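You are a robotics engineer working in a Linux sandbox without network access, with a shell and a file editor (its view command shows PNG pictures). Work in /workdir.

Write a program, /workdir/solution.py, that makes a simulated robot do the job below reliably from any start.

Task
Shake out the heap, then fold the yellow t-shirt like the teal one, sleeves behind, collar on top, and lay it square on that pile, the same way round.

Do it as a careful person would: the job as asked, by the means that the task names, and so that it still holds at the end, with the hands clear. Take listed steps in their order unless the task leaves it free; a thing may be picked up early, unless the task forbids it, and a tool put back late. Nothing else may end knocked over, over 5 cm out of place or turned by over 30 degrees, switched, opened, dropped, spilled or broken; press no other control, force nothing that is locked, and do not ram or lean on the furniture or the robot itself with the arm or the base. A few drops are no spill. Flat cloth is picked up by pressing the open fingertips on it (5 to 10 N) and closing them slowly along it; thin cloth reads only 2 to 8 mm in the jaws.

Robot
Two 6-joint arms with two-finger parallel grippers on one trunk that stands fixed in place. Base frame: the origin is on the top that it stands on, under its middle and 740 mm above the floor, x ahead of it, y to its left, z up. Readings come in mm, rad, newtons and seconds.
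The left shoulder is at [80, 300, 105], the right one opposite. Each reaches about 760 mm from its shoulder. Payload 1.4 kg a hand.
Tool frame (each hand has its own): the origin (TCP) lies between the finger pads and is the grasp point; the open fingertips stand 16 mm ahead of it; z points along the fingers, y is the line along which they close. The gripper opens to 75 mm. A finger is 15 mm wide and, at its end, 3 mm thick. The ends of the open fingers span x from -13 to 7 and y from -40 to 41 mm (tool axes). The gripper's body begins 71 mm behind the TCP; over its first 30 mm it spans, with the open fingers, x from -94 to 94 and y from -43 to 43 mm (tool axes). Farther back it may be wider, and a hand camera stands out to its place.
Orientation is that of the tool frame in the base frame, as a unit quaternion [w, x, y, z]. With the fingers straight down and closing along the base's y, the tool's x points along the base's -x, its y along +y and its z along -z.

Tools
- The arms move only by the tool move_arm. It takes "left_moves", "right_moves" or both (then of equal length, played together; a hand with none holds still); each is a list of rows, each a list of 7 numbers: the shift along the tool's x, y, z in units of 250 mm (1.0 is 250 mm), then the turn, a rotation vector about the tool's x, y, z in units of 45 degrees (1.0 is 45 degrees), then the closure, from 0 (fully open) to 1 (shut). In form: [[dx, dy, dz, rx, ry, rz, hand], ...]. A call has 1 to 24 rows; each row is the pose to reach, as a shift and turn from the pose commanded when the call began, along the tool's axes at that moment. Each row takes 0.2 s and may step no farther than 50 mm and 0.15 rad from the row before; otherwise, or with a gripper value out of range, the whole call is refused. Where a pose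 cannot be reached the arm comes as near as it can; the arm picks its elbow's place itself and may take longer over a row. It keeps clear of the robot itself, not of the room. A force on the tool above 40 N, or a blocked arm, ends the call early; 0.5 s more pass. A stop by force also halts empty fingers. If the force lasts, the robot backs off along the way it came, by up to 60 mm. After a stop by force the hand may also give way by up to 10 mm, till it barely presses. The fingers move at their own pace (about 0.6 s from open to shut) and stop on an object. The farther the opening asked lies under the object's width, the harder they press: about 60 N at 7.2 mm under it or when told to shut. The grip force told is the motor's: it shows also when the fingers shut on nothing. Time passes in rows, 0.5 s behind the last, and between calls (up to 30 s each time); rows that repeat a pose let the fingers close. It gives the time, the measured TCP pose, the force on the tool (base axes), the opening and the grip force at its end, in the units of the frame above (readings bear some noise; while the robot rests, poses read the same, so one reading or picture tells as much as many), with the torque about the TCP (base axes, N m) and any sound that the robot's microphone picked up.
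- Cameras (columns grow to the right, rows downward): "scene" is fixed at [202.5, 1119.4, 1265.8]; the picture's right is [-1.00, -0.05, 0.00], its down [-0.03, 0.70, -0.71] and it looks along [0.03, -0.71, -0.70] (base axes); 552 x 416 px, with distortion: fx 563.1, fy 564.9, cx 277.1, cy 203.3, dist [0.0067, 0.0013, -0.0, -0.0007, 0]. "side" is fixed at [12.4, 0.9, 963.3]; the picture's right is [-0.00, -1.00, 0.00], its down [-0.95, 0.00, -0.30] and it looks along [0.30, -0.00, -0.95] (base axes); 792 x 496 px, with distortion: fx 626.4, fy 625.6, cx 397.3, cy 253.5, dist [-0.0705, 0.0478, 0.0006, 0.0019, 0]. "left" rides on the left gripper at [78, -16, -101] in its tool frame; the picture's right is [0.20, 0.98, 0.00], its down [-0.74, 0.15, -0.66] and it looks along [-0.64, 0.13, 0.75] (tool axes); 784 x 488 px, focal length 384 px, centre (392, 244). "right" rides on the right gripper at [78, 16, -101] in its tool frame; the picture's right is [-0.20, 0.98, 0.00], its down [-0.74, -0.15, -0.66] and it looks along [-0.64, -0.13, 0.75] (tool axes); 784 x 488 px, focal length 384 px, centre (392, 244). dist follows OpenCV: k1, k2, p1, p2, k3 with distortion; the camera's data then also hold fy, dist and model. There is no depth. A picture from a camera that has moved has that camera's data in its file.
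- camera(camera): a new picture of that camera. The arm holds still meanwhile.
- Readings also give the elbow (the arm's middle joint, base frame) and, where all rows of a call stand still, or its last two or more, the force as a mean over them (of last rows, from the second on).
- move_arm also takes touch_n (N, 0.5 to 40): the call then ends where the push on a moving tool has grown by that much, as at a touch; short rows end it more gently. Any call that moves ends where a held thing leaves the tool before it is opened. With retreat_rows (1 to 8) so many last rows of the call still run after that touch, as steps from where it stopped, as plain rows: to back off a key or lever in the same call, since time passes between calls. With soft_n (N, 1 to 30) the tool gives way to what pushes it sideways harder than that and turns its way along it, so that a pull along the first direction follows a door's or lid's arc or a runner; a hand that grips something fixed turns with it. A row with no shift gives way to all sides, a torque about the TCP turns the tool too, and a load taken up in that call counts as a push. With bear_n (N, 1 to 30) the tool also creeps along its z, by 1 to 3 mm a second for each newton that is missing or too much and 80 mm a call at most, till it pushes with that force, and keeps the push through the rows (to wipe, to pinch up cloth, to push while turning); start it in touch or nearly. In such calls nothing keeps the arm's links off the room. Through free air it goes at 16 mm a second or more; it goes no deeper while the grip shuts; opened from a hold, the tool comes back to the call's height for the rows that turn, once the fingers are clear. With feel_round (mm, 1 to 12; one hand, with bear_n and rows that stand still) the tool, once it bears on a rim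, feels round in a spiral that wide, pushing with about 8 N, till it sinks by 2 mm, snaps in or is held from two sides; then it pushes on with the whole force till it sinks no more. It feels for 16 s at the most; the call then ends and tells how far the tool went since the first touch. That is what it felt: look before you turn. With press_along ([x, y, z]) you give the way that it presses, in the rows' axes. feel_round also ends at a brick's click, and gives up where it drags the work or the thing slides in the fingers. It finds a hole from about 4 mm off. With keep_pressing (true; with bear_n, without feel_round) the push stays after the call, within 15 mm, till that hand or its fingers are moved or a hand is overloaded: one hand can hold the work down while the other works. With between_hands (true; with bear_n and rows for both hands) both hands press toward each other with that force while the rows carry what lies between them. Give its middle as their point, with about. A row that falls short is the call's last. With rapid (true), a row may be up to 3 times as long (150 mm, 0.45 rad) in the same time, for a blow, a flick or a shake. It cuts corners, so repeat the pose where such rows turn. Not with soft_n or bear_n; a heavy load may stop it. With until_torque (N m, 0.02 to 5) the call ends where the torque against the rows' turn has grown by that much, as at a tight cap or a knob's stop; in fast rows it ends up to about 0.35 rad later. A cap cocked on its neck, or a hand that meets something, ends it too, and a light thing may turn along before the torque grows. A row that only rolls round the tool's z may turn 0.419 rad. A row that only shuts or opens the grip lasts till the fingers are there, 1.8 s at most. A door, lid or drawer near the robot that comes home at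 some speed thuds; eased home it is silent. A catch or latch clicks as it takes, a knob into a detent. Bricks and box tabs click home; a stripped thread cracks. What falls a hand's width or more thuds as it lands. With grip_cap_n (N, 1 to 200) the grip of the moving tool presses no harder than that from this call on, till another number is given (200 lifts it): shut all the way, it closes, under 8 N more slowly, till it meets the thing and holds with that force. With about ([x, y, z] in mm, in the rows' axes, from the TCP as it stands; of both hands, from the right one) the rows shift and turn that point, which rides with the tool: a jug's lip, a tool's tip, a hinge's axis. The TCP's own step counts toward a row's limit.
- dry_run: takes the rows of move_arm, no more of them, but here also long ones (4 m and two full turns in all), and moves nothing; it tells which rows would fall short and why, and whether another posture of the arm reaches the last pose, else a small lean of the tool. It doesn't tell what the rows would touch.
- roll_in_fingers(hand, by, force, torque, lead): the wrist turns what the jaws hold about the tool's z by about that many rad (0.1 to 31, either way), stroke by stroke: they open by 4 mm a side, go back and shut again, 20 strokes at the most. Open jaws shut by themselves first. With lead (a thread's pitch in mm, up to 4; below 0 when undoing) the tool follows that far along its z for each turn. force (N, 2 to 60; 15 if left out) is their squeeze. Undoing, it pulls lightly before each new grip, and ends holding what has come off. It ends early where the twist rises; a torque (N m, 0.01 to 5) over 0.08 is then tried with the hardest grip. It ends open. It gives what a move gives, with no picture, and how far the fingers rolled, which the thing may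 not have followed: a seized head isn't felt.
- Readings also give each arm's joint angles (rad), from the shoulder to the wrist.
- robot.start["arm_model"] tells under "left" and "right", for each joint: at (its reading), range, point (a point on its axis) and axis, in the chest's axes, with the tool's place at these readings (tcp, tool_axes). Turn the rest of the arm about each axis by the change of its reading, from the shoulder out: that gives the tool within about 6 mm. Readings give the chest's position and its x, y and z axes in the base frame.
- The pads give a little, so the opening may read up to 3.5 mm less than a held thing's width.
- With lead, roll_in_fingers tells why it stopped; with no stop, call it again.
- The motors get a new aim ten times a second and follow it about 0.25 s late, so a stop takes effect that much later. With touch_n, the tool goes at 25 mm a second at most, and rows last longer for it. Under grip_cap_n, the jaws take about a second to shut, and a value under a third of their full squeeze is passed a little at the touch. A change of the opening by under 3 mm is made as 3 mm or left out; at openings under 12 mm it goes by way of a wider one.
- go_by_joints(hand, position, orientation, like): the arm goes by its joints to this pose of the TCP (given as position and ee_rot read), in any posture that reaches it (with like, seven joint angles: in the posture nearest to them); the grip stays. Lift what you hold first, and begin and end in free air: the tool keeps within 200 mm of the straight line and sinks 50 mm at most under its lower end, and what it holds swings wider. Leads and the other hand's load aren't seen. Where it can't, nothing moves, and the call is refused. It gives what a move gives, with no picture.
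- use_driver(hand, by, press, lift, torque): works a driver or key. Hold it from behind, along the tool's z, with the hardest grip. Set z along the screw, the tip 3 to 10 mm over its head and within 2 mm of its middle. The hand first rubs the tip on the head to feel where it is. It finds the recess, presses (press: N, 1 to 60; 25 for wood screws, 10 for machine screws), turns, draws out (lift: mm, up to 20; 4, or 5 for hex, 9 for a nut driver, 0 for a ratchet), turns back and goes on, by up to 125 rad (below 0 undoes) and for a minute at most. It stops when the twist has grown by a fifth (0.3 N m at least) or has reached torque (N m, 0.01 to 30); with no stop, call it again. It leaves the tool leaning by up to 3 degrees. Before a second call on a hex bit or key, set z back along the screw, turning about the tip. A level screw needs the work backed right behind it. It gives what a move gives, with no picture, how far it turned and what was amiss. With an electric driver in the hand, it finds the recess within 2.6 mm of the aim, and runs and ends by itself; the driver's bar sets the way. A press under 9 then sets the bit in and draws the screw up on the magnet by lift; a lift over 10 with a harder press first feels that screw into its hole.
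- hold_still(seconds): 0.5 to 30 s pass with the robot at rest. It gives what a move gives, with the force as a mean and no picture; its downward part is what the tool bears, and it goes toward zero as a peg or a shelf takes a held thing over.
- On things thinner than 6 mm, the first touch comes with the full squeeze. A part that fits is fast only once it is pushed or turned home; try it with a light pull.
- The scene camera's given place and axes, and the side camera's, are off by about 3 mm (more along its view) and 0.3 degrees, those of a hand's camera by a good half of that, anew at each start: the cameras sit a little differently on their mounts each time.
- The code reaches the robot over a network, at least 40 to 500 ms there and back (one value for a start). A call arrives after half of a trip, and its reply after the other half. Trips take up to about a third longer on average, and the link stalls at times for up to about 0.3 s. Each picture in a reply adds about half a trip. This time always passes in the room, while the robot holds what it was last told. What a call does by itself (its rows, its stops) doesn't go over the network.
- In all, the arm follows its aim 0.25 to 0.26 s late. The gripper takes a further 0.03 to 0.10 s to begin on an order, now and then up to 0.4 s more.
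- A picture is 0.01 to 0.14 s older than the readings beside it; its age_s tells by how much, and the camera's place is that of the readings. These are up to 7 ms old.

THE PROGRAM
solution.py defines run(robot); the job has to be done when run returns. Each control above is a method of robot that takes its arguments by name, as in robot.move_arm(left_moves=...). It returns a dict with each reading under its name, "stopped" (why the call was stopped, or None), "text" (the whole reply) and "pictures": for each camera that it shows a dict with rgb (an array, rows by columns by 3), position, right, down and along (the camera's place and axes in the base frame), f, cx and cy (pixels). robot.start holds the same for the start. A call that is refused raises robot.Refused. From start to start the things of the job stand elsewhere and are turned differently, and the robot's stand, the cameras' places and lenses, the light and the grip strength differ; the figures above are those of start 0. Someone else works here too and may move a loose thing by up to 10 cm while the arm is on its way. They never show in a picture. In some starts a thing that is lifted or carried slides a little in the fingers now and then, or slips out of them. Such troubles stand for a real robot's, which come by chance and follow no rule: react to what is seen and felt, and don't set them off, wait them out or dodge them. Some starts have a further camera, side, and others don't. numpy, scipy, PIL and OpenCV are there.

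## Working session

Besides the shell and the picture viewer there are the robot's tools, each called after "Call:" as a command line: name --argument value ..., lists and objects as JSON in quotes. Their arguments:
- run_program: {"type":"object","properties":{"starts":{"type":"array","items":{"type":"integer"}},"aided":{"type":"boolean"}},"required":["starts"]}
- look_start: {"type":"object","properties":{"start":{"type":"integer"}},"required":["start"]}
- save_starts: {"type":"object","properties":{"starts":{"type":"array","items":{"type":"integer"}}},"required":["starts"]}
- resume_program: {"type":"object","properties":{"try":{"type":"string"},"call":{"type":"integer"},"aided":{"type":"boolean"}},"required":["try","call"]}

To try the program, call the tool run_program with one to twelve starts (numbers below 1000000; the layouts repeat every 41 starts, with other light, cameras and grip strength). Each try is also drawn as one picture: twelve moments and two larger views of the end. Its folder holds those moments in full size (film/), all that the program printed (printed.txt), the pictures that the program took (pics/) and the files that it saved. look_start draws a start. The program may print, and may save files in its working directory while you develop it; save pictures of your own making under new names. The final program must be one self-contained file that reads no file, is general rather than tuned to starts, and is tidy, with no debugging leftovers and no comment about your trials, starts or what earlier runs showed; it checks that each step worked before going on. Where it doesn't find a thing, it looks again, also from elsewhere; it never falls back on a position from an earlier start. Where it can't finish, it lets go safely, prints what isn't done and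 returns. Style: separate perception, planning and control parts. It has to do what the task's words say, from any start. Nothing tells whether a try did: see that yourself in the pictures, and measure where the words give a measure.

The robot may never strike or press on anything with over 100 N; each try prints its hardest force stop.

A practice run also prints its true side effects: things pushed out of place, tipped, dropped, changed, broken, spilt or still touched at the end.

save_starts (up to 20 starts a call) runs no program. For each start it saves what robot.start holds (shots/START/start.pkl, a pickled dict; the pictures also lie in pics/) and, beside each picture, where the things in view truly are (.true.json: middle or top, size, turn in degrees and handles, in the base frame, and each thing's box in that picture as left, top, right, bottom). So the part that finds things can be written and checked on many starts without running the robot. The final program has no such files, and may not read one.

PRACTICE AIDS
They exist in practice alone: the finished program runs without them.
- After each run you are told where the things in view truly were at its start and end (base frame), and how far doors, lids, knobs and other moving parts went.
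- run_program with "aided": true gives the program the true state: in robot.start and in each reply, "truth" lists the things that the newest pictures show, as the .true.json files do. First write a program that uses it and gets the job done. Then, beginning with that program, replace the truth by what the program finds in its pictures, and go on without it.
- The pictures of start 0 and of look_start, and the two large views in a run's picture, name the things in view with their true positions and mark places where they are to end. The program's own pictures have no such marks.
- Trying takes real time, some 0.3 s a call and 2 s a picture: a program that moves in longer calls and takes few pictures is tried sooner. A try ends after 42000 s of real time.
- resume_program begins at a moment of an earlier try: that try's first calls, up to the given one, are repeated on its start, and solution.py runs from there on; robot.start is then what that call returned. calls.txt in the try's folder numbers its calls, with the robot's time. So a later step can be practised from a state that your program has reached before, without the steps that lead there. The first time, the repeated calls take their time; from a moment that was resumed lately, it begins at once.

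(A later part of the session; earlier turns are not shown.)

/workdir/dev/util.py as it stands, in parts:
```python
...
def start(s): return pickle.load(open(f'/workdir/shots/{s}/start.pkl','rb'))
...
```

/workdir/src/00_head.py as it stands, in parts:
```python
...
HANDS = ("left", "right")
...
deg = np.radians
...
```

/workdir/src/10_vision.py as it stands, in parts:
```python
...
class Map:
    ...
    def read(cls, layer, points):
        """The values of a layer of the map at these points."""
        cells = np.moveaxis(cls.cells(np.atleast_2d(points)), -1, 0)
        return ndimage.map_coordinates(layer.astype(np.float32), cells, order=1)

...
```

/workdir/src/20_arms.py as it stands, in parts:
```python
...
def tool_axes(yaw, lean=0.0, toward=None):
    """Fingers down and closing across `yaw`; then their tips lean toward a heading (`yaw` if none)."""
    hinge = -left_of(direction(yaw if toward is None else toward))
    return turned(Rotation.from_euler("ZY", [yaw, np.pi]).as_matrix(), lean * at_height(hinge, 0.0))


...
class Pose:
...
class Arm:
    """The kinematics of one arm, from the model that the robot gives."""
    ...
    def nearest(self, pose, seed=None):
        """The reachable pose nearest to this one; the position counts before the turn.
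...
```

View /workdir/tmp/a.png

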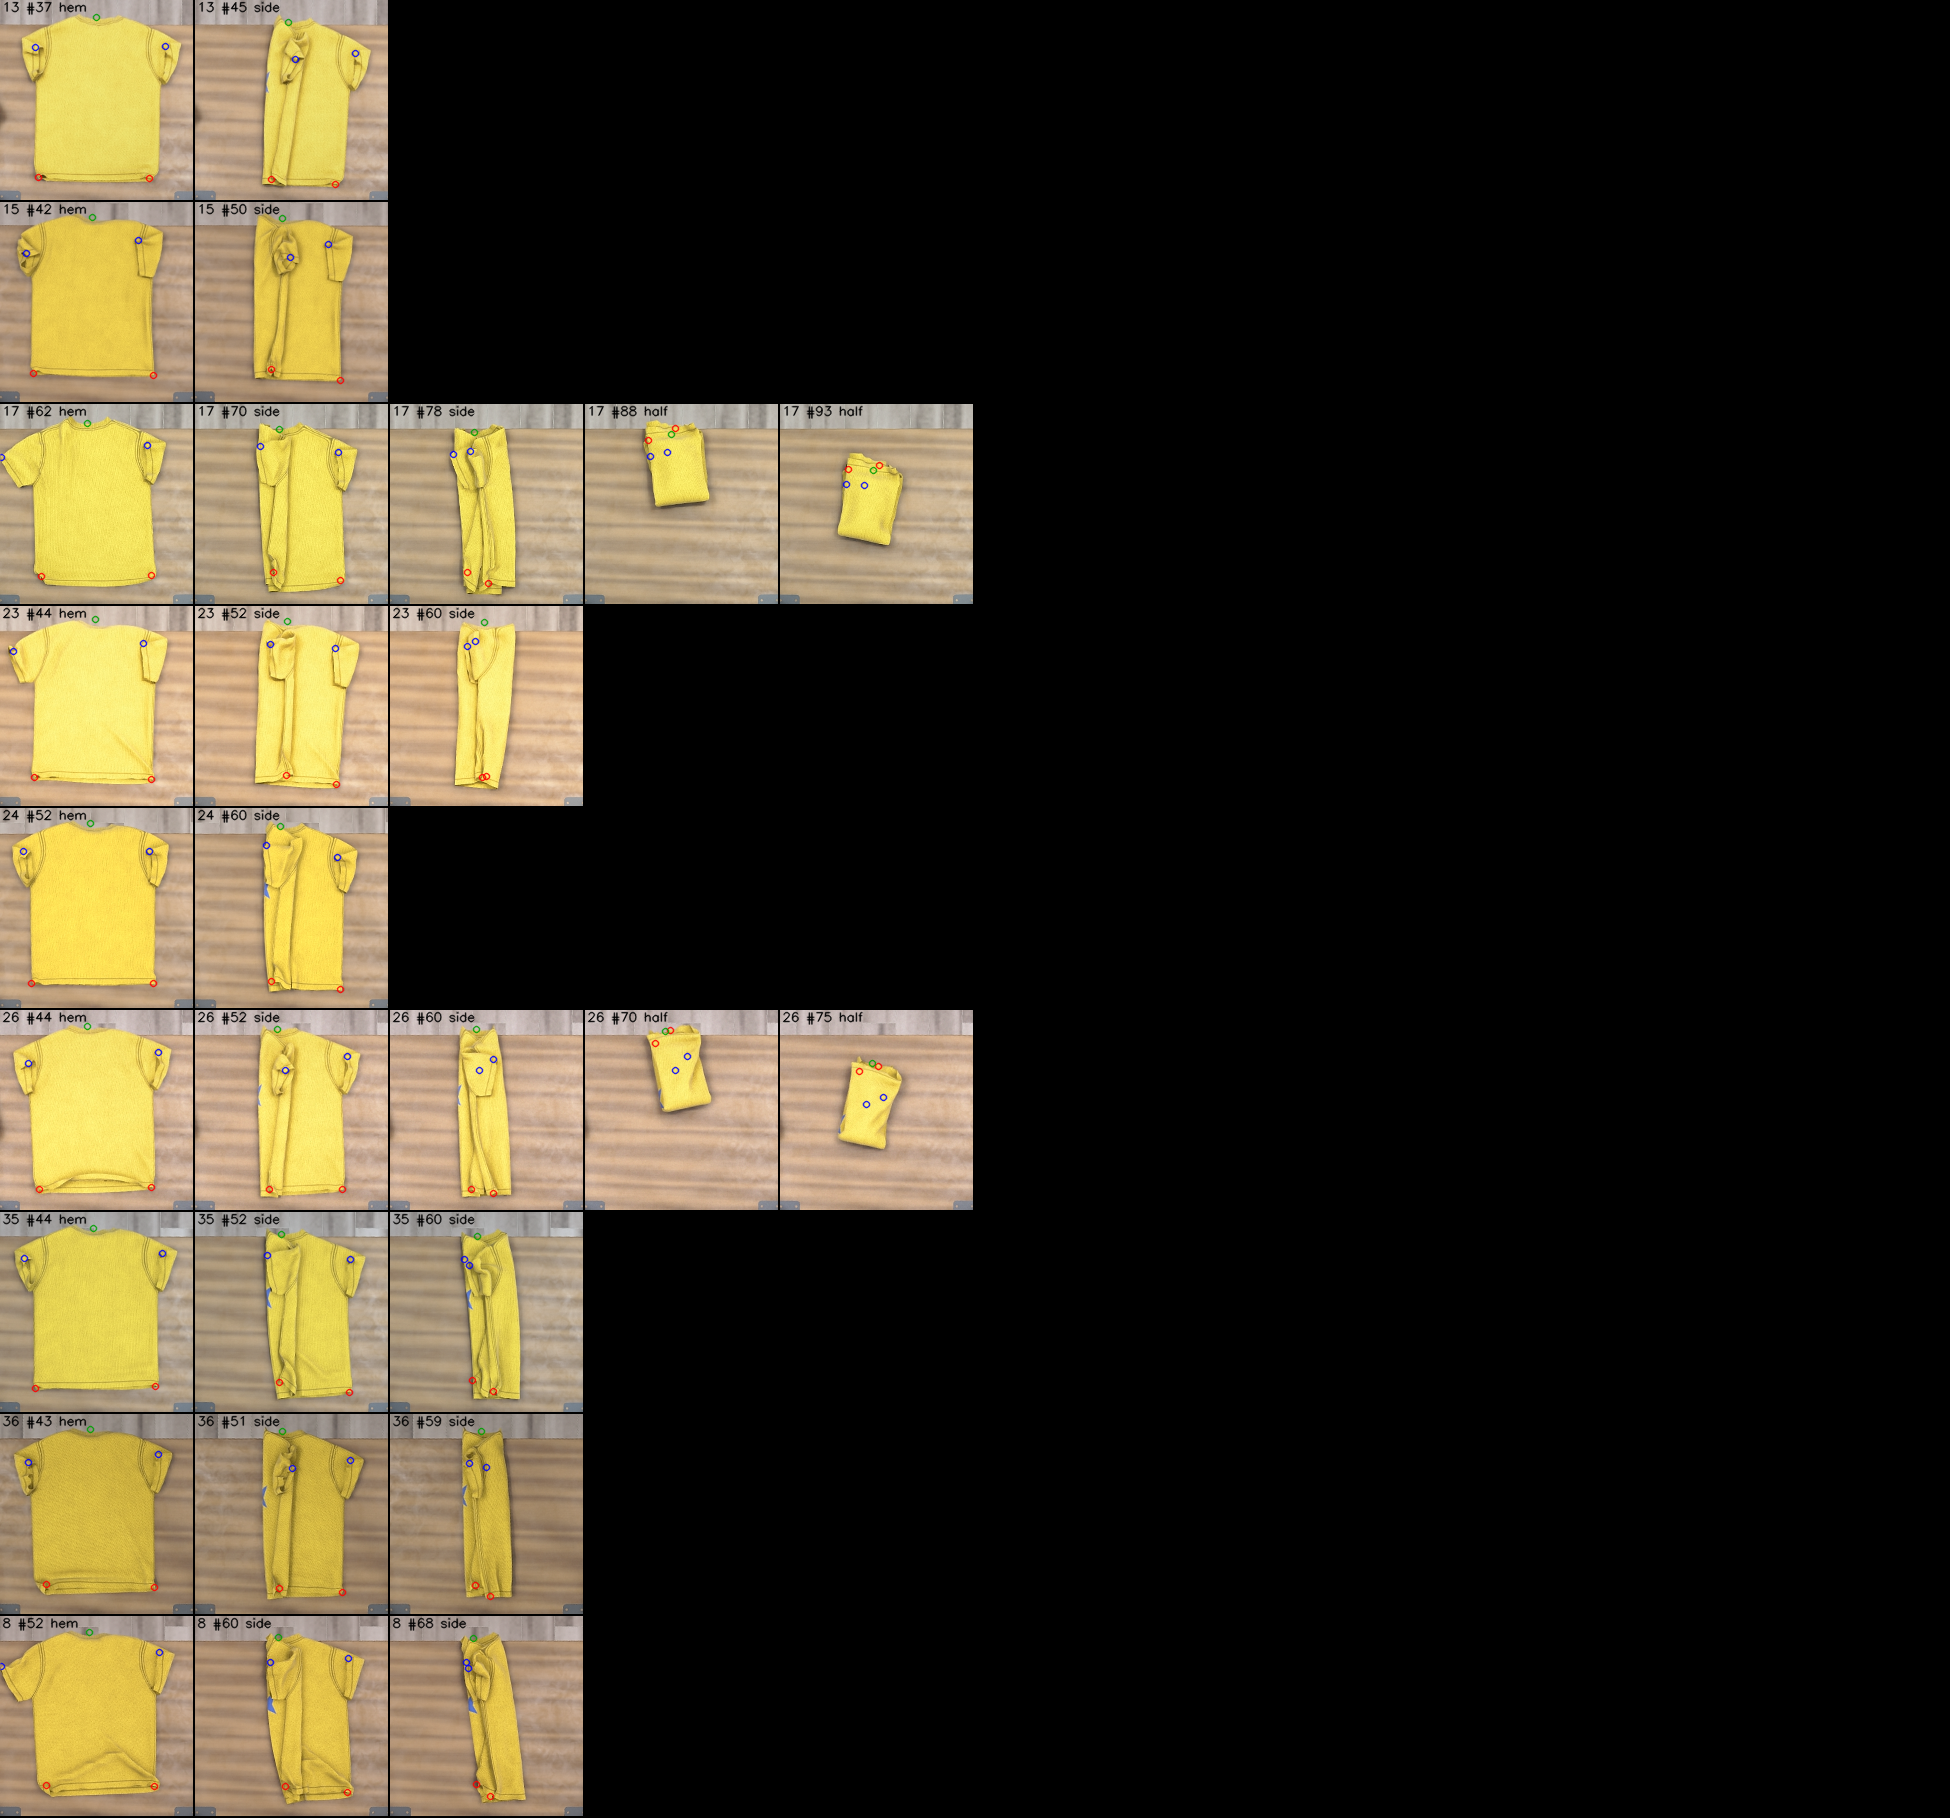

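```bash
cd /workdir && for r in runs/020_*; do grep -B4 "pinch False" $r/log.txt | grep -v "cam side" | cut -c1-260 | sed "s/^/${r##*start}: /"; done; echo; grep -h "REFUSED" runs/020_*/log.txt | cut -c1-330
```

```text
1: #46 t=114.0 real 3 move_arm n=19 | l [492, 171, 84] gap 41.1 F [-1, 0, 0] | r [138, 139, 82] gap 40.0 F [0, -4, -2] 
1: PLAN side True {'left': ([492.0, 169.0], -37, 0), 'right': ([136.0, 144.0], 43, 25)}
1: #48 t=117.3 real 25 move_arm n=11 | l [490, 167, 27] gap 3.0 F [-7, 2, -1] | r [141, 145, 22] gap 0.0 F [1, 0, 1] 
1: pinch False [3.0, 0.0]
13: #13 t=30.2 real 2 move_arm n=12 | l [316, 116, 122] gap 42.2 F [-3, 2, -2] | r [488, -270, 124] gap 40.5 F [-1, 0, -1] 
13: PLAN ends True {'left': ([317.0, 115.0], 28, 0), 'right': ([487.0, -270.0], 17, 0)}
13: #15 t=33.5 real 22 move_arm n=11 | l [313, 116, 24] gap 2.7 F [0, 0, -1] | r [488, -268, 29] gap 2.0 F [-6, 0, -1] 
13: pinch False [2.7, 2.0]
13: --
13: #46 t=113.8 real 3 move_arm n=19 | l [124, -102, 81] gap 40.8 F [0, 2, -2] | r [468, -170, 84] gap 38.4 F [-6, -2, -3] 
13: PLAN side True {'right': ([468.0, -166.0], 32, 0), 'left': ([120.0, -107.0], -48, 25)}
13: #48 t=115.3 real 1 move_arm n=11 | l [121, -110, 50] gap 40.8 F [0, 0, 0] | r [472, -168, 45] gap 38.4 F [0, 0, 1]  left hand out of reach, approached as far as the arm can: row 2 (row 2: the arm would meet the robot's body; short by 9.0 mm and 0.0 rad)
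13: pinch False [38.4, 40.8]
15: #51 t=131.7 real 3 move_arm n=19 | l [139, -109, 82] gap 40.2 F [0, 3, -1] | r [496, -149, 88] gap 40.0 F [0, -2, 1] 
15: PLAN side True {'right': ([494.0, -147.0], 34, 10), 'left': ([139.0, -113.0], -46, 25)}
15: #53 t=135.1 real 26 move_arm n=11 | l [144, -118, 34] gap 0.8 F [-1, 1, 0] | r [489, -146, 26] gap 2.7 F [-2, 0, -1] 
15: pinch False [2.7, 0.8]
2: #5 t=9.0 real 2 move_arm n=14 | r [274, -38, 120] gap 38.2 F [-2, -1, 0] 
2: PLAN drag True {'right': ([275.0, -38.0], 1, 0)}
2: #7 t=12.5 real 20 move_arm n=11 | r [272, -42, 22] gap 0.0 F [0, -1, -1] 
2: pinch False [0.0]
23: #62 t=152.7 real 2 move_arm n=10 | l [109, 93, 82] gap 42.7 F [1, -1, 0] | r [159, -36, 83] gap 41.0 F [1, 0, 1] 
23: PLAN half True {'left': ([108.0, 94.0], -105, 30), 'right': ([158.0, -35.0], 95, 30)}
23: #64 t=154.4 real 6 move_arm n=11 | l [108, 92, 25] gap 42.7 F [0, 7, 16] | r [159, -34, 23] gap 41.0 F [-2, -6, 18]  left hand out of reach, approached as far as the arm can: row 4 (row 4: the arm would meet the robot's body; short by 7.0 mm and 0.0 rad)
23: pinch False [42.7, 41.0]
24: #61 t=150.4 real 3 move_arm n=19 | l [132, -113, 80] gap 41.1 F [0, 2, -1] | r [482, -150, 83] gap 40.8 F [3, 2, 1] 
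24: PLAN side True {'right': ([481.0, -148.0], 34, 0), 'left': ([131.0, -119.0], -46, 25)}
24: #63 t=153.4 real 22 move_arm n=11 | l [136, -121, 30] gap 0.0 F [0, 4, -1] | r [478, -148, 32] gap 2.6 F [-6, -2, -1] 
24: pinch False [2.6, 0.0]
25: #43 t=104.3 real 3 move_arm n=19 | l [513, 167, 90] gap 38.5 F [0, 0, 1] | r [156, 147, 83] gap 39.6 F [0, -4, -2] 
25: PLAN side True {'left': ([512.0, 164.0], -39, 10), 'right': ([154.0, 150.0], 41, 25)}
25: #45 t=107.3 real 20 move_arm n=11 | l [508, 164, 26] gap 2.2 F [-3, 1, -1] | r [156, 147, 20] gap 0.0 F [0, -2, -1] 
25: pinch False [2.2, 0.0]
35: #62 t=159.8 real 2 move_arm n=10 | l [118, 29, 84] gap 40.9 F [1, 0, 2] | r [91, -94, 81] gap 40.6 F [0, 1, 2] 
35: PLAN half True {'left': ([117.0, 30.0], -96, 30), 'right': ([92.0, -96.0], 104, 30)}
35: #64 t=161.4 real 1 move_arm n=11 | l [117, 28, 63] gap 40.9 F [1, 0, 1] | r [90, -94, 66] gap 40.6 F [0, 0, 1]  right hand out of reach, approached as far as the arm can: row 1 (row 1: the arm would meet the robot's body; short by 4.0 mm and 0.0 rad)
35: pinch False [40.9, 40.6]
36: #61 t=139.8 real 2 move_arm n=10 | l [95, 56, 84] gap 42.7 F [1, -1, 1] | r [167, -66, 84] gap 43.0 F [1, -1, 2] 
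36: PLAN half True {'left': ([95.0, 56.0], -99, 30), 'right': ([167.0, -67.0], 101, 30)}
36: #63 t=141.9 real 10 move_arm n=11 | l [94, 54, 19] gap 42.7 F [0, 0, 1] | r [172, -54, 22] gap 41.8 F [0, 0, 8]  left hand out of reach, approached as far as the arm can: row 4 (row 4: the arm would meet the robot's body; short by 7.0 mm and 0.0 rad)
36: pinch False [42.7, 41.8]
8: #70 t=184.7 real 2 move_arm n=11 | l [145, 22, 85] gap 42.8 F [0, 0, 2] | r [103, -112, 82] gap 40.5 F [1, 1, 2] 
8: PLAN half True {'left': ([144.0, 21.0], -92, 30), 'right': ([101.0, -110.0], 108, 30)}
8: #72 t=187.6 real 12 move_arm n=11 | l [148, 6, 22] gap 42.2 F [2, 1, 8] | r [101, -110, 26] gap 40.5 F [0, -4, 11]  right hand out of reach, approached as far as the arm can: row 4 (row 4: the arm would meet the robot's body; short by 9.0 mm and 0.0 rad)
8: pinch False [42.2, 40.5]
```

```bash
cd /workdir && ls runs/020_start26 runs/020_start26/film; sed -n 44,49p runs/020_start26/calls.txt | cut -c1-400; python3 - <<'E'
import json
print(json.dumps(json.load(open('/workdir/shots/26/pics/000_side.true.json')),indent=0)[:2500].replace('\n',' '))
E
```

```text
runs/020_start26:
calls.txt
film
film.png
log.txt
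pics
printed.txt
solution.py

runs/020_start26/film:
00_0s.png
01_17s.png
02_38s.png
03_50s.png
04_72s.png
05_88s.png
06_108s.png
07_123s.png
08_150s.png
09_171s.png
10_207s.png
11_232s.png
44 114.7 s camera
45 119.8 s move_arm
46 120.1 s camera
47 123.3 s move_arm
48 126.6 s move_arm
49 128.8 s move_arm
{ "time_s": 0.0, "things": [ { "name": "yellow t-shirt", "centre": [ 333.0, -221.0, 32.0 ], "corners": [ [ 262.0, -121.0, 4.0 ], [ 232.0, -170.0, 4.0 ], [ 381.0, -338.0, 8.0 ], [ 431.0, -265.0, 2.0 ] ], "top_z": 111.0, "own_corners": [ [ 254.0, -225.0, 1.0 ], [ 326.0, -216.0, 1.0 ], [ 382.0, -319.0, 1.0 ], [ 278.0, -144.0, 1.0 ] ], "lies_open": 0.2, "neck": [ 417.0, -243.0, 5.0 ], "box": [ 505, 207, 636, 319 ] }, { "name": "folded teal t-shirt", "centre": [ 335.0, 362.0, 31.0 ], "size": [ 189.0, 229.0, 21.0 ], "yaw": 101.0, "tilt": 0, "foot_top_z": [ 21.0, 42.0 ], "box": [ 202, 153, 285, 276 ] }, { "name": "folded red t-shirt", "centre": [ 336.0, 353.0, 10.0 ], "size": [ 189.0, 229.0, 21.0 ], "yaw": 99.0, "tilt": 0, "foot_top_z": [ -2.0, 22.0 ], "box": [ 264, 155, 288, 276 ] } ] }
```

```bash
cd /workdir && cat dev/e11.py; cut -c1-200 runs/019_start8/log.txt | head -70
```

```text
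def dry(b,way):
    t=b.robot._r.dry_run(**b._moves([{h:b.arms[h].nearest(w[h])[1] for h in HANDS if h in w} for w in way]))['text']
    m=re.search(r'(left|right) hand would fall short: row ([\d, ]+) \(row \d+: (.*?); short by ([\d.]+)',t)
    bad=[h[0] for w in way for h in HANDS if h in w and not reach(b,h,w[h])]
    return (f"{m[1][0]}{m[2].split(',')[0]}{'A' if 'other' in m[3] else 'B' if 'body' in m[3] else 'R'}" if m else 'ok')+('*' if bad else '')
def job(robot,b):
    for s in (1,-1):
        far='left' if s>0 else 'right'; near='right' if s>0 else 'left'
        b.move({near:Pose(np.array([200.,-s*60,200]),tool_axes(s*D(70),D(20)),.4),far:Pose(np.array([440.,s*300,200]),tool_axes(0,D(20)),.4),'swing':True})
        for h in HANDS: b.jump(h,b.pose[h])
        for y0,y1,lean in ((80,0,28),(80,40,28),(45,-20,25),(45,0,25),(20,0,25),(0,0,25),(180,180,20),(180,135,20),(160,135,20),(135,135,20)):
            out=[]
            for x in (125,145,165):
                for off in (-20,0,20,40):
                    way=[]
                    for f,z,k in ((0,80,0),(0,5,0),(.3,0,0),(.6,0,0),(1,0,0),(1,34,30),(1,90,30)):
                        pn=arc(np.array([x,s*(145+off)]),-s*Y*107,f,30,.9); pf=arc(np.array([x+360,s*(170+off)]),-s*Y*160,f,34,.75)
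                        if z: pn[2]=pf[2]=z
                        pn[1]-=s*k; pf[1]-=s*k
                        way.append({near:Pose(pn,tool_axes(s*D(y0+f*(y1-y0)),D(lean),b.arms[near].bearing(pn)),1),far:upright(b,far,pf,s*D(-30+60*f))})
                    out.append(dry(b,way))
                out.append('|')
            log('side',s,y0,y1,lean,' '.join(out))
        park(b)
    b.move({h:Pose(np.array([220.,s*170,200]),tool_axes(-s*D(70),D(20)),.4) for h,s in SIDE.items()}|{'swing':True})
    for h in HANDS: b.jump(h,b.pose[h])
    for yaw,lean in ((90,30),(90,20),(60,30),(60,20),(45,20),(20,15),(0,15),(120,30),(135,25)):
        out=[]
        for x in (125,145):
            for v in (45,55,65,75):
                way=[]
                for f,z in ((0,80),(0,5),(.25,0),(.5,0),(.75,0),(1,0)):
                    w={}
                    for h,s in SIDE.items():
                        p=arc(np.array([x,s*v]),X*385,f,44,.6)
                        if z: p[2]=z
                        a=tool_axes(-s*D(yaw),D(lean),-s*np.pi/2)
                        for l in range(0,60,5):
                            q=Pose(p,turned(a,-D(l)*np.array([0,1,0])),1)
                            if reach(b,h,q): break
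                        w[h]=q
                    way.append(w)
                out.append(dry(b,way))
            out.append('|')
        log('half',yaw,lean,' '.join(out))
    park(b)
    b.move({'left':Pose(np.array([300.,380,250]),tool_axes(D(90),0),.4),'swing':True}); b.jump('left',b.pose['left'])
    for z in (65,):
      for az in (20,70):
        for rel in (90,-90):
          for lean in (0,-15,-28):
            out=[]
            for r in (60,80,100,120,140,160):
                p=at_height(b.arms['left'].foot+r*direction(D(az)),z); q=Pose(p,tool_axes(D(az+rel),D(lean),D(az)),1)
                j=b.arms['left'].nearest(q)[0]; el=b.arms['left'].forward(j)[2][2]
                out.append(dry(b,[{'left':Pose(at_height(b.arms['left'].foot+250*direction(D(az)),z+30),tool_axes(D(az+rel)),1)},{'left':q}])+f"({el[0]:.0f})")
            log('carry',z,az,rel,lean,' '.join(out))
#1 t=2.9 real 2 move_arm n=10 | l [437, 298, 192] gap 44.9 F [0, 0, 0] | r [202, -62, 200] gap 44.5 F [-1, 0, 0] 
#2 t=3.9 real 1 go_by_joints n=0 | l [437, 298, 192] gap 44.9 F [0, 0, -1] 
#3 t=5.0 real 1 go_by_joints n=0 | r [201, -61, 200] gap 44.5 F [1, 1, 1] 
side 1 80 0 28 ok ok ok l3A | ok ok ok l3A | ok ok ok l2A |
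side 1 80 40 28 ok ok ok r2B | ok ok ok l3A | ok ok ok l2A |
side 1 45 -20 25 ok ok ok r1A | ok ok ok l1A | ok ok ok l2A |
side 1 45 0 25 ok ok ok r1A | ok ok ok l1A | ok ok ok l2A |
side 1 20 0 25 ok ok ok ok | ok ok ok ok | ok ok ok r1A |
side 1 0 0 25 ok ok ok ok | ok ok ok ok | ok ok ok ok |
side 1 180 180 20 r5B r5B r2B r2B | ok ok ok r2B | ok ok ok r2B |
side 1 180 135 20 r6B r6B r2B r2B | ok ok ok r2B | ok ok ok r2B |
side 1 160 135 20 r6B r6B r2B r2B | ok ok ok r2A | ok ok ok ok |
side 1 135 135 20 r6B r6B ok l3A | ok ok ok l3A | ok ok ok l1A |
#4 t=64.8 real 3 move_arm n=14 | l [244, 525, 225] gap 44.9 F [0, 0, 0] | r [269, -478, 224] gap 44.5 F [2, 0, 2] 
#5 t=66.3 real 1 move_arm n=3 | l [191, 539, 230] gap 44.9 F [2, 1, 1] | r [193, -539, 229] gap 44.5 F [1, -2, 2] 
#6 t=70.1 real 3 move_arm n=14 | l [276, 129, 203] gap 44.9 F [-2, 1, -1] | r [413, -369, 206] gap 44.5 F [-2, 0, -2] 
#7 t=71.7 real 1 move_arm n=3 | l [200, 61, 199] gap 44.9 F [-1, 2, -2] | r [438, -303, 201] gap 44.5 F [-4, 0, -2] 
#8 t=72.8 real 1 go_by_joints n=0 | l [200, 60, 200] gap 44.9 F [-1, 2, -2] 
#9 t=73.8 real 1 go_by_joints n=0 | r [440, -302, 201] gap 44.5 F [-3, 0, -2] 
side -1 80 0 28 ok ok ok l2B | ok ok ok l2A | ok ok ok l1A |
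side -1 80 40 28 ok ok ok l2B | ok ok ok l2A | ok ok ok l1A |
side -1 45 -20 25 ok ok ok ok | ok ok ok l1A | ok ok ok l1A |
side -1 45 0 25 ok ok ok ok | ok ok ok l1A | ok ok ok l1A |
side -1 20 0 25 ok ok ok ok | ok ok ok ok | ok ok ok l1A |
side -1 0 0 25 ok ok ok ok | ok ok ok ok | ok ok ok ok |
side -1 180 180 20 l5B l5B l2B l2B | ok ok ok l2B | ok ok ok l2B |
side -1 180 135 20 l6B l6B l2B l2B | ok ok ok l2B | ok ok ok l2B |
side -1 160 135 20 l6B l6B l2B l2B | ok ok ok l2A | ok ok ok ok |
side -1 135 135 20 l6B l6B ok l2A | ok ok ok l1A | ok ok ok l1A |
#10 t=133.0 real 3 move_arm n=14 | l [270, 476, 223] gap 44.9 F [2, 0, 2] | r [246, -526, 226] gap 44.5 F [2, -1, 2] 
#11 t=134.5 real 1 move_arm n=3 | l [190, 539, 227] gap 44.9 F [2, 2, 2] | r [191, -541, 231] gap 44.5 F [1, -2, 2] 
#12 t=138.2 real 3 move_arm n=14 | l [267, 222, 206] gap 44.9 F [1, 0, 0] | r [266, -224, 206] gap 44.5 F [-1, -1, -2] 
#13 t=139.7 real 1 move_arm n=3 | l [223, 170, 200] gap 44.9 F [0, 0, -1] | r [225, -170, 200] gap 44.5 F [3, 0, 2] 
#14 t=140.7 real 1 go_by_joints n=0 | l [223, 170, 199] gap 44.9 F [0, 0, 0] 
#15 t=141.8 real 1 go_by_joints n=0 | r [224, -170, 200] gap 44.5 F [2, 1, 0] 
half 90 30 l1A ok l2B l2B | l1A ok ok ok |
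half 90 20 l1A l1A l1A l1A | l1A l1A l1A l1A |
half 60 30 ok ok l2B l2B | ok ok ok l2B |
half 60 20 l1A l1A l1A ok | l1A l1A l1A ok |
half 45 20 l1A l1A l1A ok | l1A l1A l1A ok |
half 20 15 ok l1A l1A ok | l1A l1A l2A ok |
half 0 15 l1A ok ok ok | l1A ok ok ok |
half 120 30 ok ok ok ok | ok ok ok ok |
half 135 25 l1A ok ok ok | l1A ok ok ok |
#16 t=176.2 real 3 move_arm n=14 | l [247, 478, 223] gap 44.9 F [-1, -1, -2] | r [247, -476, 223] gap 44.5 F [-1, 1, -1] 
#17 t=177.7 real 1 move_arm n=3 | l [190, 535, 227] gap 44.9 F [0, -3, -3] | r [190, -535, 228] gap 44.5 F [1, 0, -2] 
#18 t=179.5 real 1 move_arm n=5 | l [300, 384, 249] gap 44.9 F [-2, 0, -2] 
#19 t=180.6 real 1 go_by_joints n=0 | l [301, 383, 249] gap 44.9 F [1, 0, 0] 
carry 65 20 90 0 l2B(-38) l2B(-46) l2B(-43) ok(-34) ok(-22) ok(-7)
carry 65 20 90 -15 l2B(-28) l2B(-17) ok(-3) ok(13) ok(30) ok(47)
carry 65 20 90 -28 l2B(11) l2B(28) ok(44) ok(62) ok(79) ok(96)
carry 65 20 -90 0 l2B(-110) l2B(-99) l2B(-83) ok(-64) ok(-43) ok(-22)
carry 65 20 -90 -15 l2B(-60) l2B(-40) ok(-19) ok(3) ok(24) ok(44)
carry 65 20 -90 -28 l2B(-1) l2B(20) ok(41) ok(62) ok(81) ok(101)
carry 65 70 90 0 l2B(109) l2B(85) l2B(69) l2B(60) ok(55) ok(53)
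carry 65 70 90 -15 l2B(67) l2B(59) l2B(56) l2B(55) ok(56) ok(58)
carry 65 70 90 -28 l2B(58) l2B(57) ok(58) ok(60) ok(63) ok(67)
carry 65 70 -90 0 l2B(-87) l2B(-61) l2B(-39) l2B(-19) ok(-3) ok(12)
carry 65 70 -90 -15 l2B(-22) l2B(-4) l2B(13) l2B(27) ok(40) ok(52)
carry 65 70 -90 -28 l2B(23) l2B(37) ok(50) ok(61) ok(71) ok(81)
```

View /workdir/runs/020_start26/film/07_123s.png

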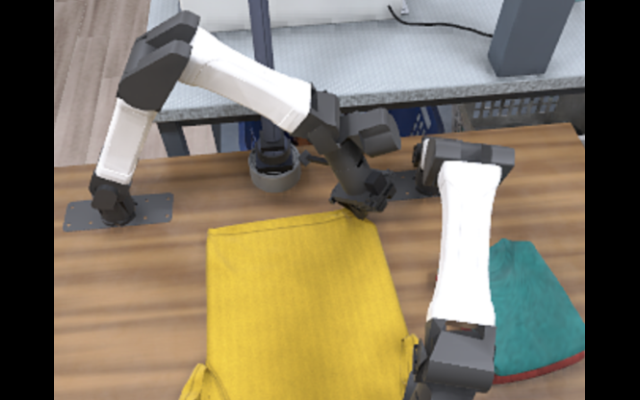

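```bash
cd /workdir && cat dev/lib.py && cat > tmp/k1.py <<'E'
import sys; sys.path.insert(0,'/workdir/dev')
exec(open('/workdir/dev/lib.py').read())
from util import start
S=start(26); chest=np.array(S['chest position']); A={h:Arm(S['arm_model'][h],chest) for h in HANDS}
a=A['right']
for y in (135,150,170,190):
    print('y',y)
    for yaw in (-20,-10,0,10,20,30,45):
        print('  ',yaw,[ (l,round(np.degrees(a.nearest(Pose(np.array([145.,y,10]),tool_axes(deg(yaw),deg(l))))[2][1])),round(np.degrees(a.nearest(Pose(np.array([145.,y,60]),tool_axes(deg(yaw),deg(l))))[2][1]))) for l in (0,10,20,30)])
print(S['arm_model']['right'])
E
python3 tmp/k1.py; for s in 0 1 2 3 4 5 6 7 8 9 10 11; do python3 -c "
import pickle,numpy as np
S=pickle.load(open('shots/$s/start.pkl','rb')); print(S['chest position'],np.round(S['arm_model']['left']['point'][0]),np.round(S['pictures']['side']['position']))"; done
```

```text
import sys,os,glob; sys.path.insert(0,'/workdir/dev')
exec(''.join(open(f).read() for f in sorted(glob.glob('/workdir/src/*.py'))))
D=np.radians
y 135
   -20 [(0, 0, 0), (10, 0, 0), (20, 0, 0), (30, 0, 1)]
   -10 [(0, 0, 0), (10, 0, 0), (20, 0, 0), (30, 0, 0)]
   0 [(0, 0, 0), (10, 0, 0), (20, 0, 0), (30, 0, 0)]
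   10 [(0, 0, 0), (10, 0, 0), (20, 0, 0), (30, 0, 0)]
   20 [(0, 0, 0), (10, 0, 0), (20, 0, 0), (30, 0, 0)]
   30 [(0, 0, 0), (10, 0, 0), (20, 0, 0), (30, 0, 0)]
   45 [(0, 0, 0), (10, 0, 0), (20, 0, 0), (30, 0, 0)]
y 150
   -20 [(0, 0, 0), (10, 0, 0), (20, 0, 0), (30, 0, 3)]
   -10 [(0, 0, 0), (10, 0, 0), (20, 0, 0), (30, 0, 0)]
   0 [(0, 0, 0), (10, 0, 0), (20, 0, 0), (30, 0, 0)]
   10 [(0, 0, 0), (10, 0, 0), (20, 0, 0), (30, 0, 0)]
   20 [(0, 0, 0), (10, 0, 0), (20, 0, 0), (30, 0, 0)]
   30 [(0, 0, 1), (10, 0, 0), (20, 0, 0), (30, 0, 0)]
   45 [(0, 0, 6), (10, 0, 0), (20, 0, 0), (30, 0, 0)]
y 170
   -20 [(0, 0, 0), (10, 0, 0), (20, 0, 3), (30, 1, 5)]
   -10 [(0, 0, 0), (10, 0, 0), (20, 0, 0), (30, 0, 1)]
   0 [(0, 0, 1), (10, 0, 0), (20, 0, 0), (30, 0, 0)]
   10 [(0, 0, 2), (10, 0, 0), (20, 0, 0), (30, 0, 0)]
   20 [(0, 0, 4), (10, 0, 0), (20, 0, 0), (30, 0, 0)]
   30 [(0, 0, 5), (10, 0, 0), (20, 0, 0), (30, 0, 0)]
   45 [(0, 2, 6), (10, 0, 0), (20, 0, 0), (30, 0, 0)]
y 190
   -20 [(0, 0, 1), (10, 0, 3), (20, 1, 5), (30, 3, 8)]
   -10 [(0, 0, 3), (10, 0, 3), (20, 0, 5), (30, 0, 8)]
   0 [(0, 0, 9), (10, 0, 7), (20, 0, 1), (30, 0, 0)]
   10 [(0, 2, 6), (10, 0, 3), (20, 0, 0), (30, 0, 0)]
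   20 [(0, 4, 8), (10, 0, 3), (20, 0, 0), (30, 0, 0)]
   30 [(0, 5, 9), (10, 0, 3), (20, 0, 0), (30, 0, 0)]
   45 [(0, 7, 11), (10, 0, 3), (20, 0, 0), (30, 0, 0)]
{'at': [0.0082, 0.44436, 0.0, 1.28352, 1.43204, 1.56399, 0.0103], 'range': [[-2.58309, 3.01942], [-1.53589, 2.05949], [0.0, 0.0], [0.03491, 3.05433], [-1.53589, 1.53589], [0.03491, 3.10669], [-2.05949, 2.05949]], 'point': [[60.0, -300.0, -40.9], [80.0, -299.8, 0.0], [80.0, -299.8, 0.0], [193.5, -298.9, 238.4], [444.9, -296.8, 259.3], [483.0, -296.5, 184.6], [442.9, -296.6, 150.0]], 'axis': [[0.0, 0.0, 1.0], [-0.0082, 1.0, 0.0], [0.0, 0.0, 0.0], [-0.0082, 1.0, 0.0], [-0.0082, 1.0, 0.0], [-0.9998, -0.0082, 0.0183], [-0.0184, 0.0067, -0.9998]], 'slides': [False, False, False, False, False, False, False], 'tcp': [396.5, -295.6, 19.9], 'tool_axes': [[-0.9998, 0.0021, 0.0184], [0.0022, 1.0, 0.0067], [-0.0184, 0.0067, -0.9998]]}
[0.0, 0.1, 104.9] [ 60. 300. -41.] [ 12.   1. 963.]
[0.2, -0.0, 104.9] [ 60. 300. -41.] [332.  97. 980.]
[0.1, 0.1, 105.1] [ 60. 300. -41.] [263.  56. 996.]
[-0.1, -0.0, 105.1] [ 60. 300. -41.] [106. 137. 978.]
[-0.1, -0.1, 104.7] [ 60. 300. -41.] [ 221. -111.  985.]
[0.1, 0.1, 105.0] [ 60. 300. -41.] [ 412. -107.  964.]
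[-0.2, 0.2, 105.0] [ 60. 300. -41.] [ 242. -116.  984.]
[-0.0, -0.0, 105.0] [ 60. 300. -41.] [328. 180. 969.]
[0.1, -0.1, 104.9] [ 60. 300. -41.] [127. 156. 975.]
[-0.2, 0.1, 105.1] [ 60. 300. -41.] [320.  54. 988.]
[0.2, -0.0, 104.9] [ 60. 300. -41.] [188. -55. 993.]
[0.0, -0.0, 105.2] [ 60. 300. -41.] [ 246. -135.  980.]
```

```bash
cd /workdir && grep -l MOVED runs/020*/log.txt; grep -E "^(PLAN|fit|pinch|follow)" runs/020_start2/log.txt | cut -c1-120 | head -60; python3 dev/view.py "020_start2" 4 "0,9" 2.4
```

```text
fit BODY 0.19 [240.8, -210.6] 78
fit HEM 0.37 [240.8, -210.5] 78
fit TOP 0.29 [571.7, 89.0] -118
PLAN drag True {'right': ([275.0, -38.0], 1, 0)}
pinch False [0.0]
fit BODY 0.2 [242.8, -49.4] -10
fit HEM 0.39 [399.4, -114.1] -126
fit TOP 0.31 [82.6, -392.0] 26
PLAN drag True {'right': ([386.0, -226.0], 29, 0)}
pinch True [2.9]
follow True [2.9]
fit BODY 0.31 [416.7, 17.3] -145
fit HEM 0.6 [417.9, 15.7] -145
fit TOP 0.41 [64.4, -206.2] 13
PLAN ends True {'left': ([337.0, 138.0], -67, 0), 'right': ([482.0, -208.0], 113, 0)}
pinch True [5.4, 2.9]
follow True [5.0, 2.5]
fit BODY 0.38 [388.1, -130.7] 101
fit HEM 0.63 [293.3, 57.4] -128
fit TOP 0.33 [-19.1, -226.5] 28
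PLAN ends True {'left': ([152.0, 117.0], -36, 0), 'right': ([465.0, -108.0], -36, 0)}
pinch True [4.3, 2.9]
follow True [3.6, 2.5]
fit BODY 0.4 [392.8, 101.3] -101
fit HEM 0.66 [215.6, -21.4] -12
fit TOP 0.6 [91.7, -165.9] 36
PLAN ends True {'left': ([193.0, 146.0], -46, 0), 'right': ([491.0, -160.0], -46, 0)}
pinch True [4.7, 3.2]
follow True [4.3, 2.5]
fit BODY 0.7 [466.8, 29.3] -166
fit HEM 1.0 [466.5, 30.0] -165
fit TOP 0.46 [93.8, -171.2] 42
PLAN hem True {'left': ([413.0, 171.0], -30, 0), 'right': ([492.0, -118.0], 60, 10)}
pinch True [1.8, 2.9]
follow True [1.8, 2.5]
fit BODY 0.92 [116.3, -3.8] 0
fit HEM 0.86 [116.3, -3.3] -1
fit TOP 0.55 [116.2, -7.0] 5
PLAN drag True {'right': ([445.0, -194.0], -9, 0)}
pinch True [3.6]
follow True [3.6]
```

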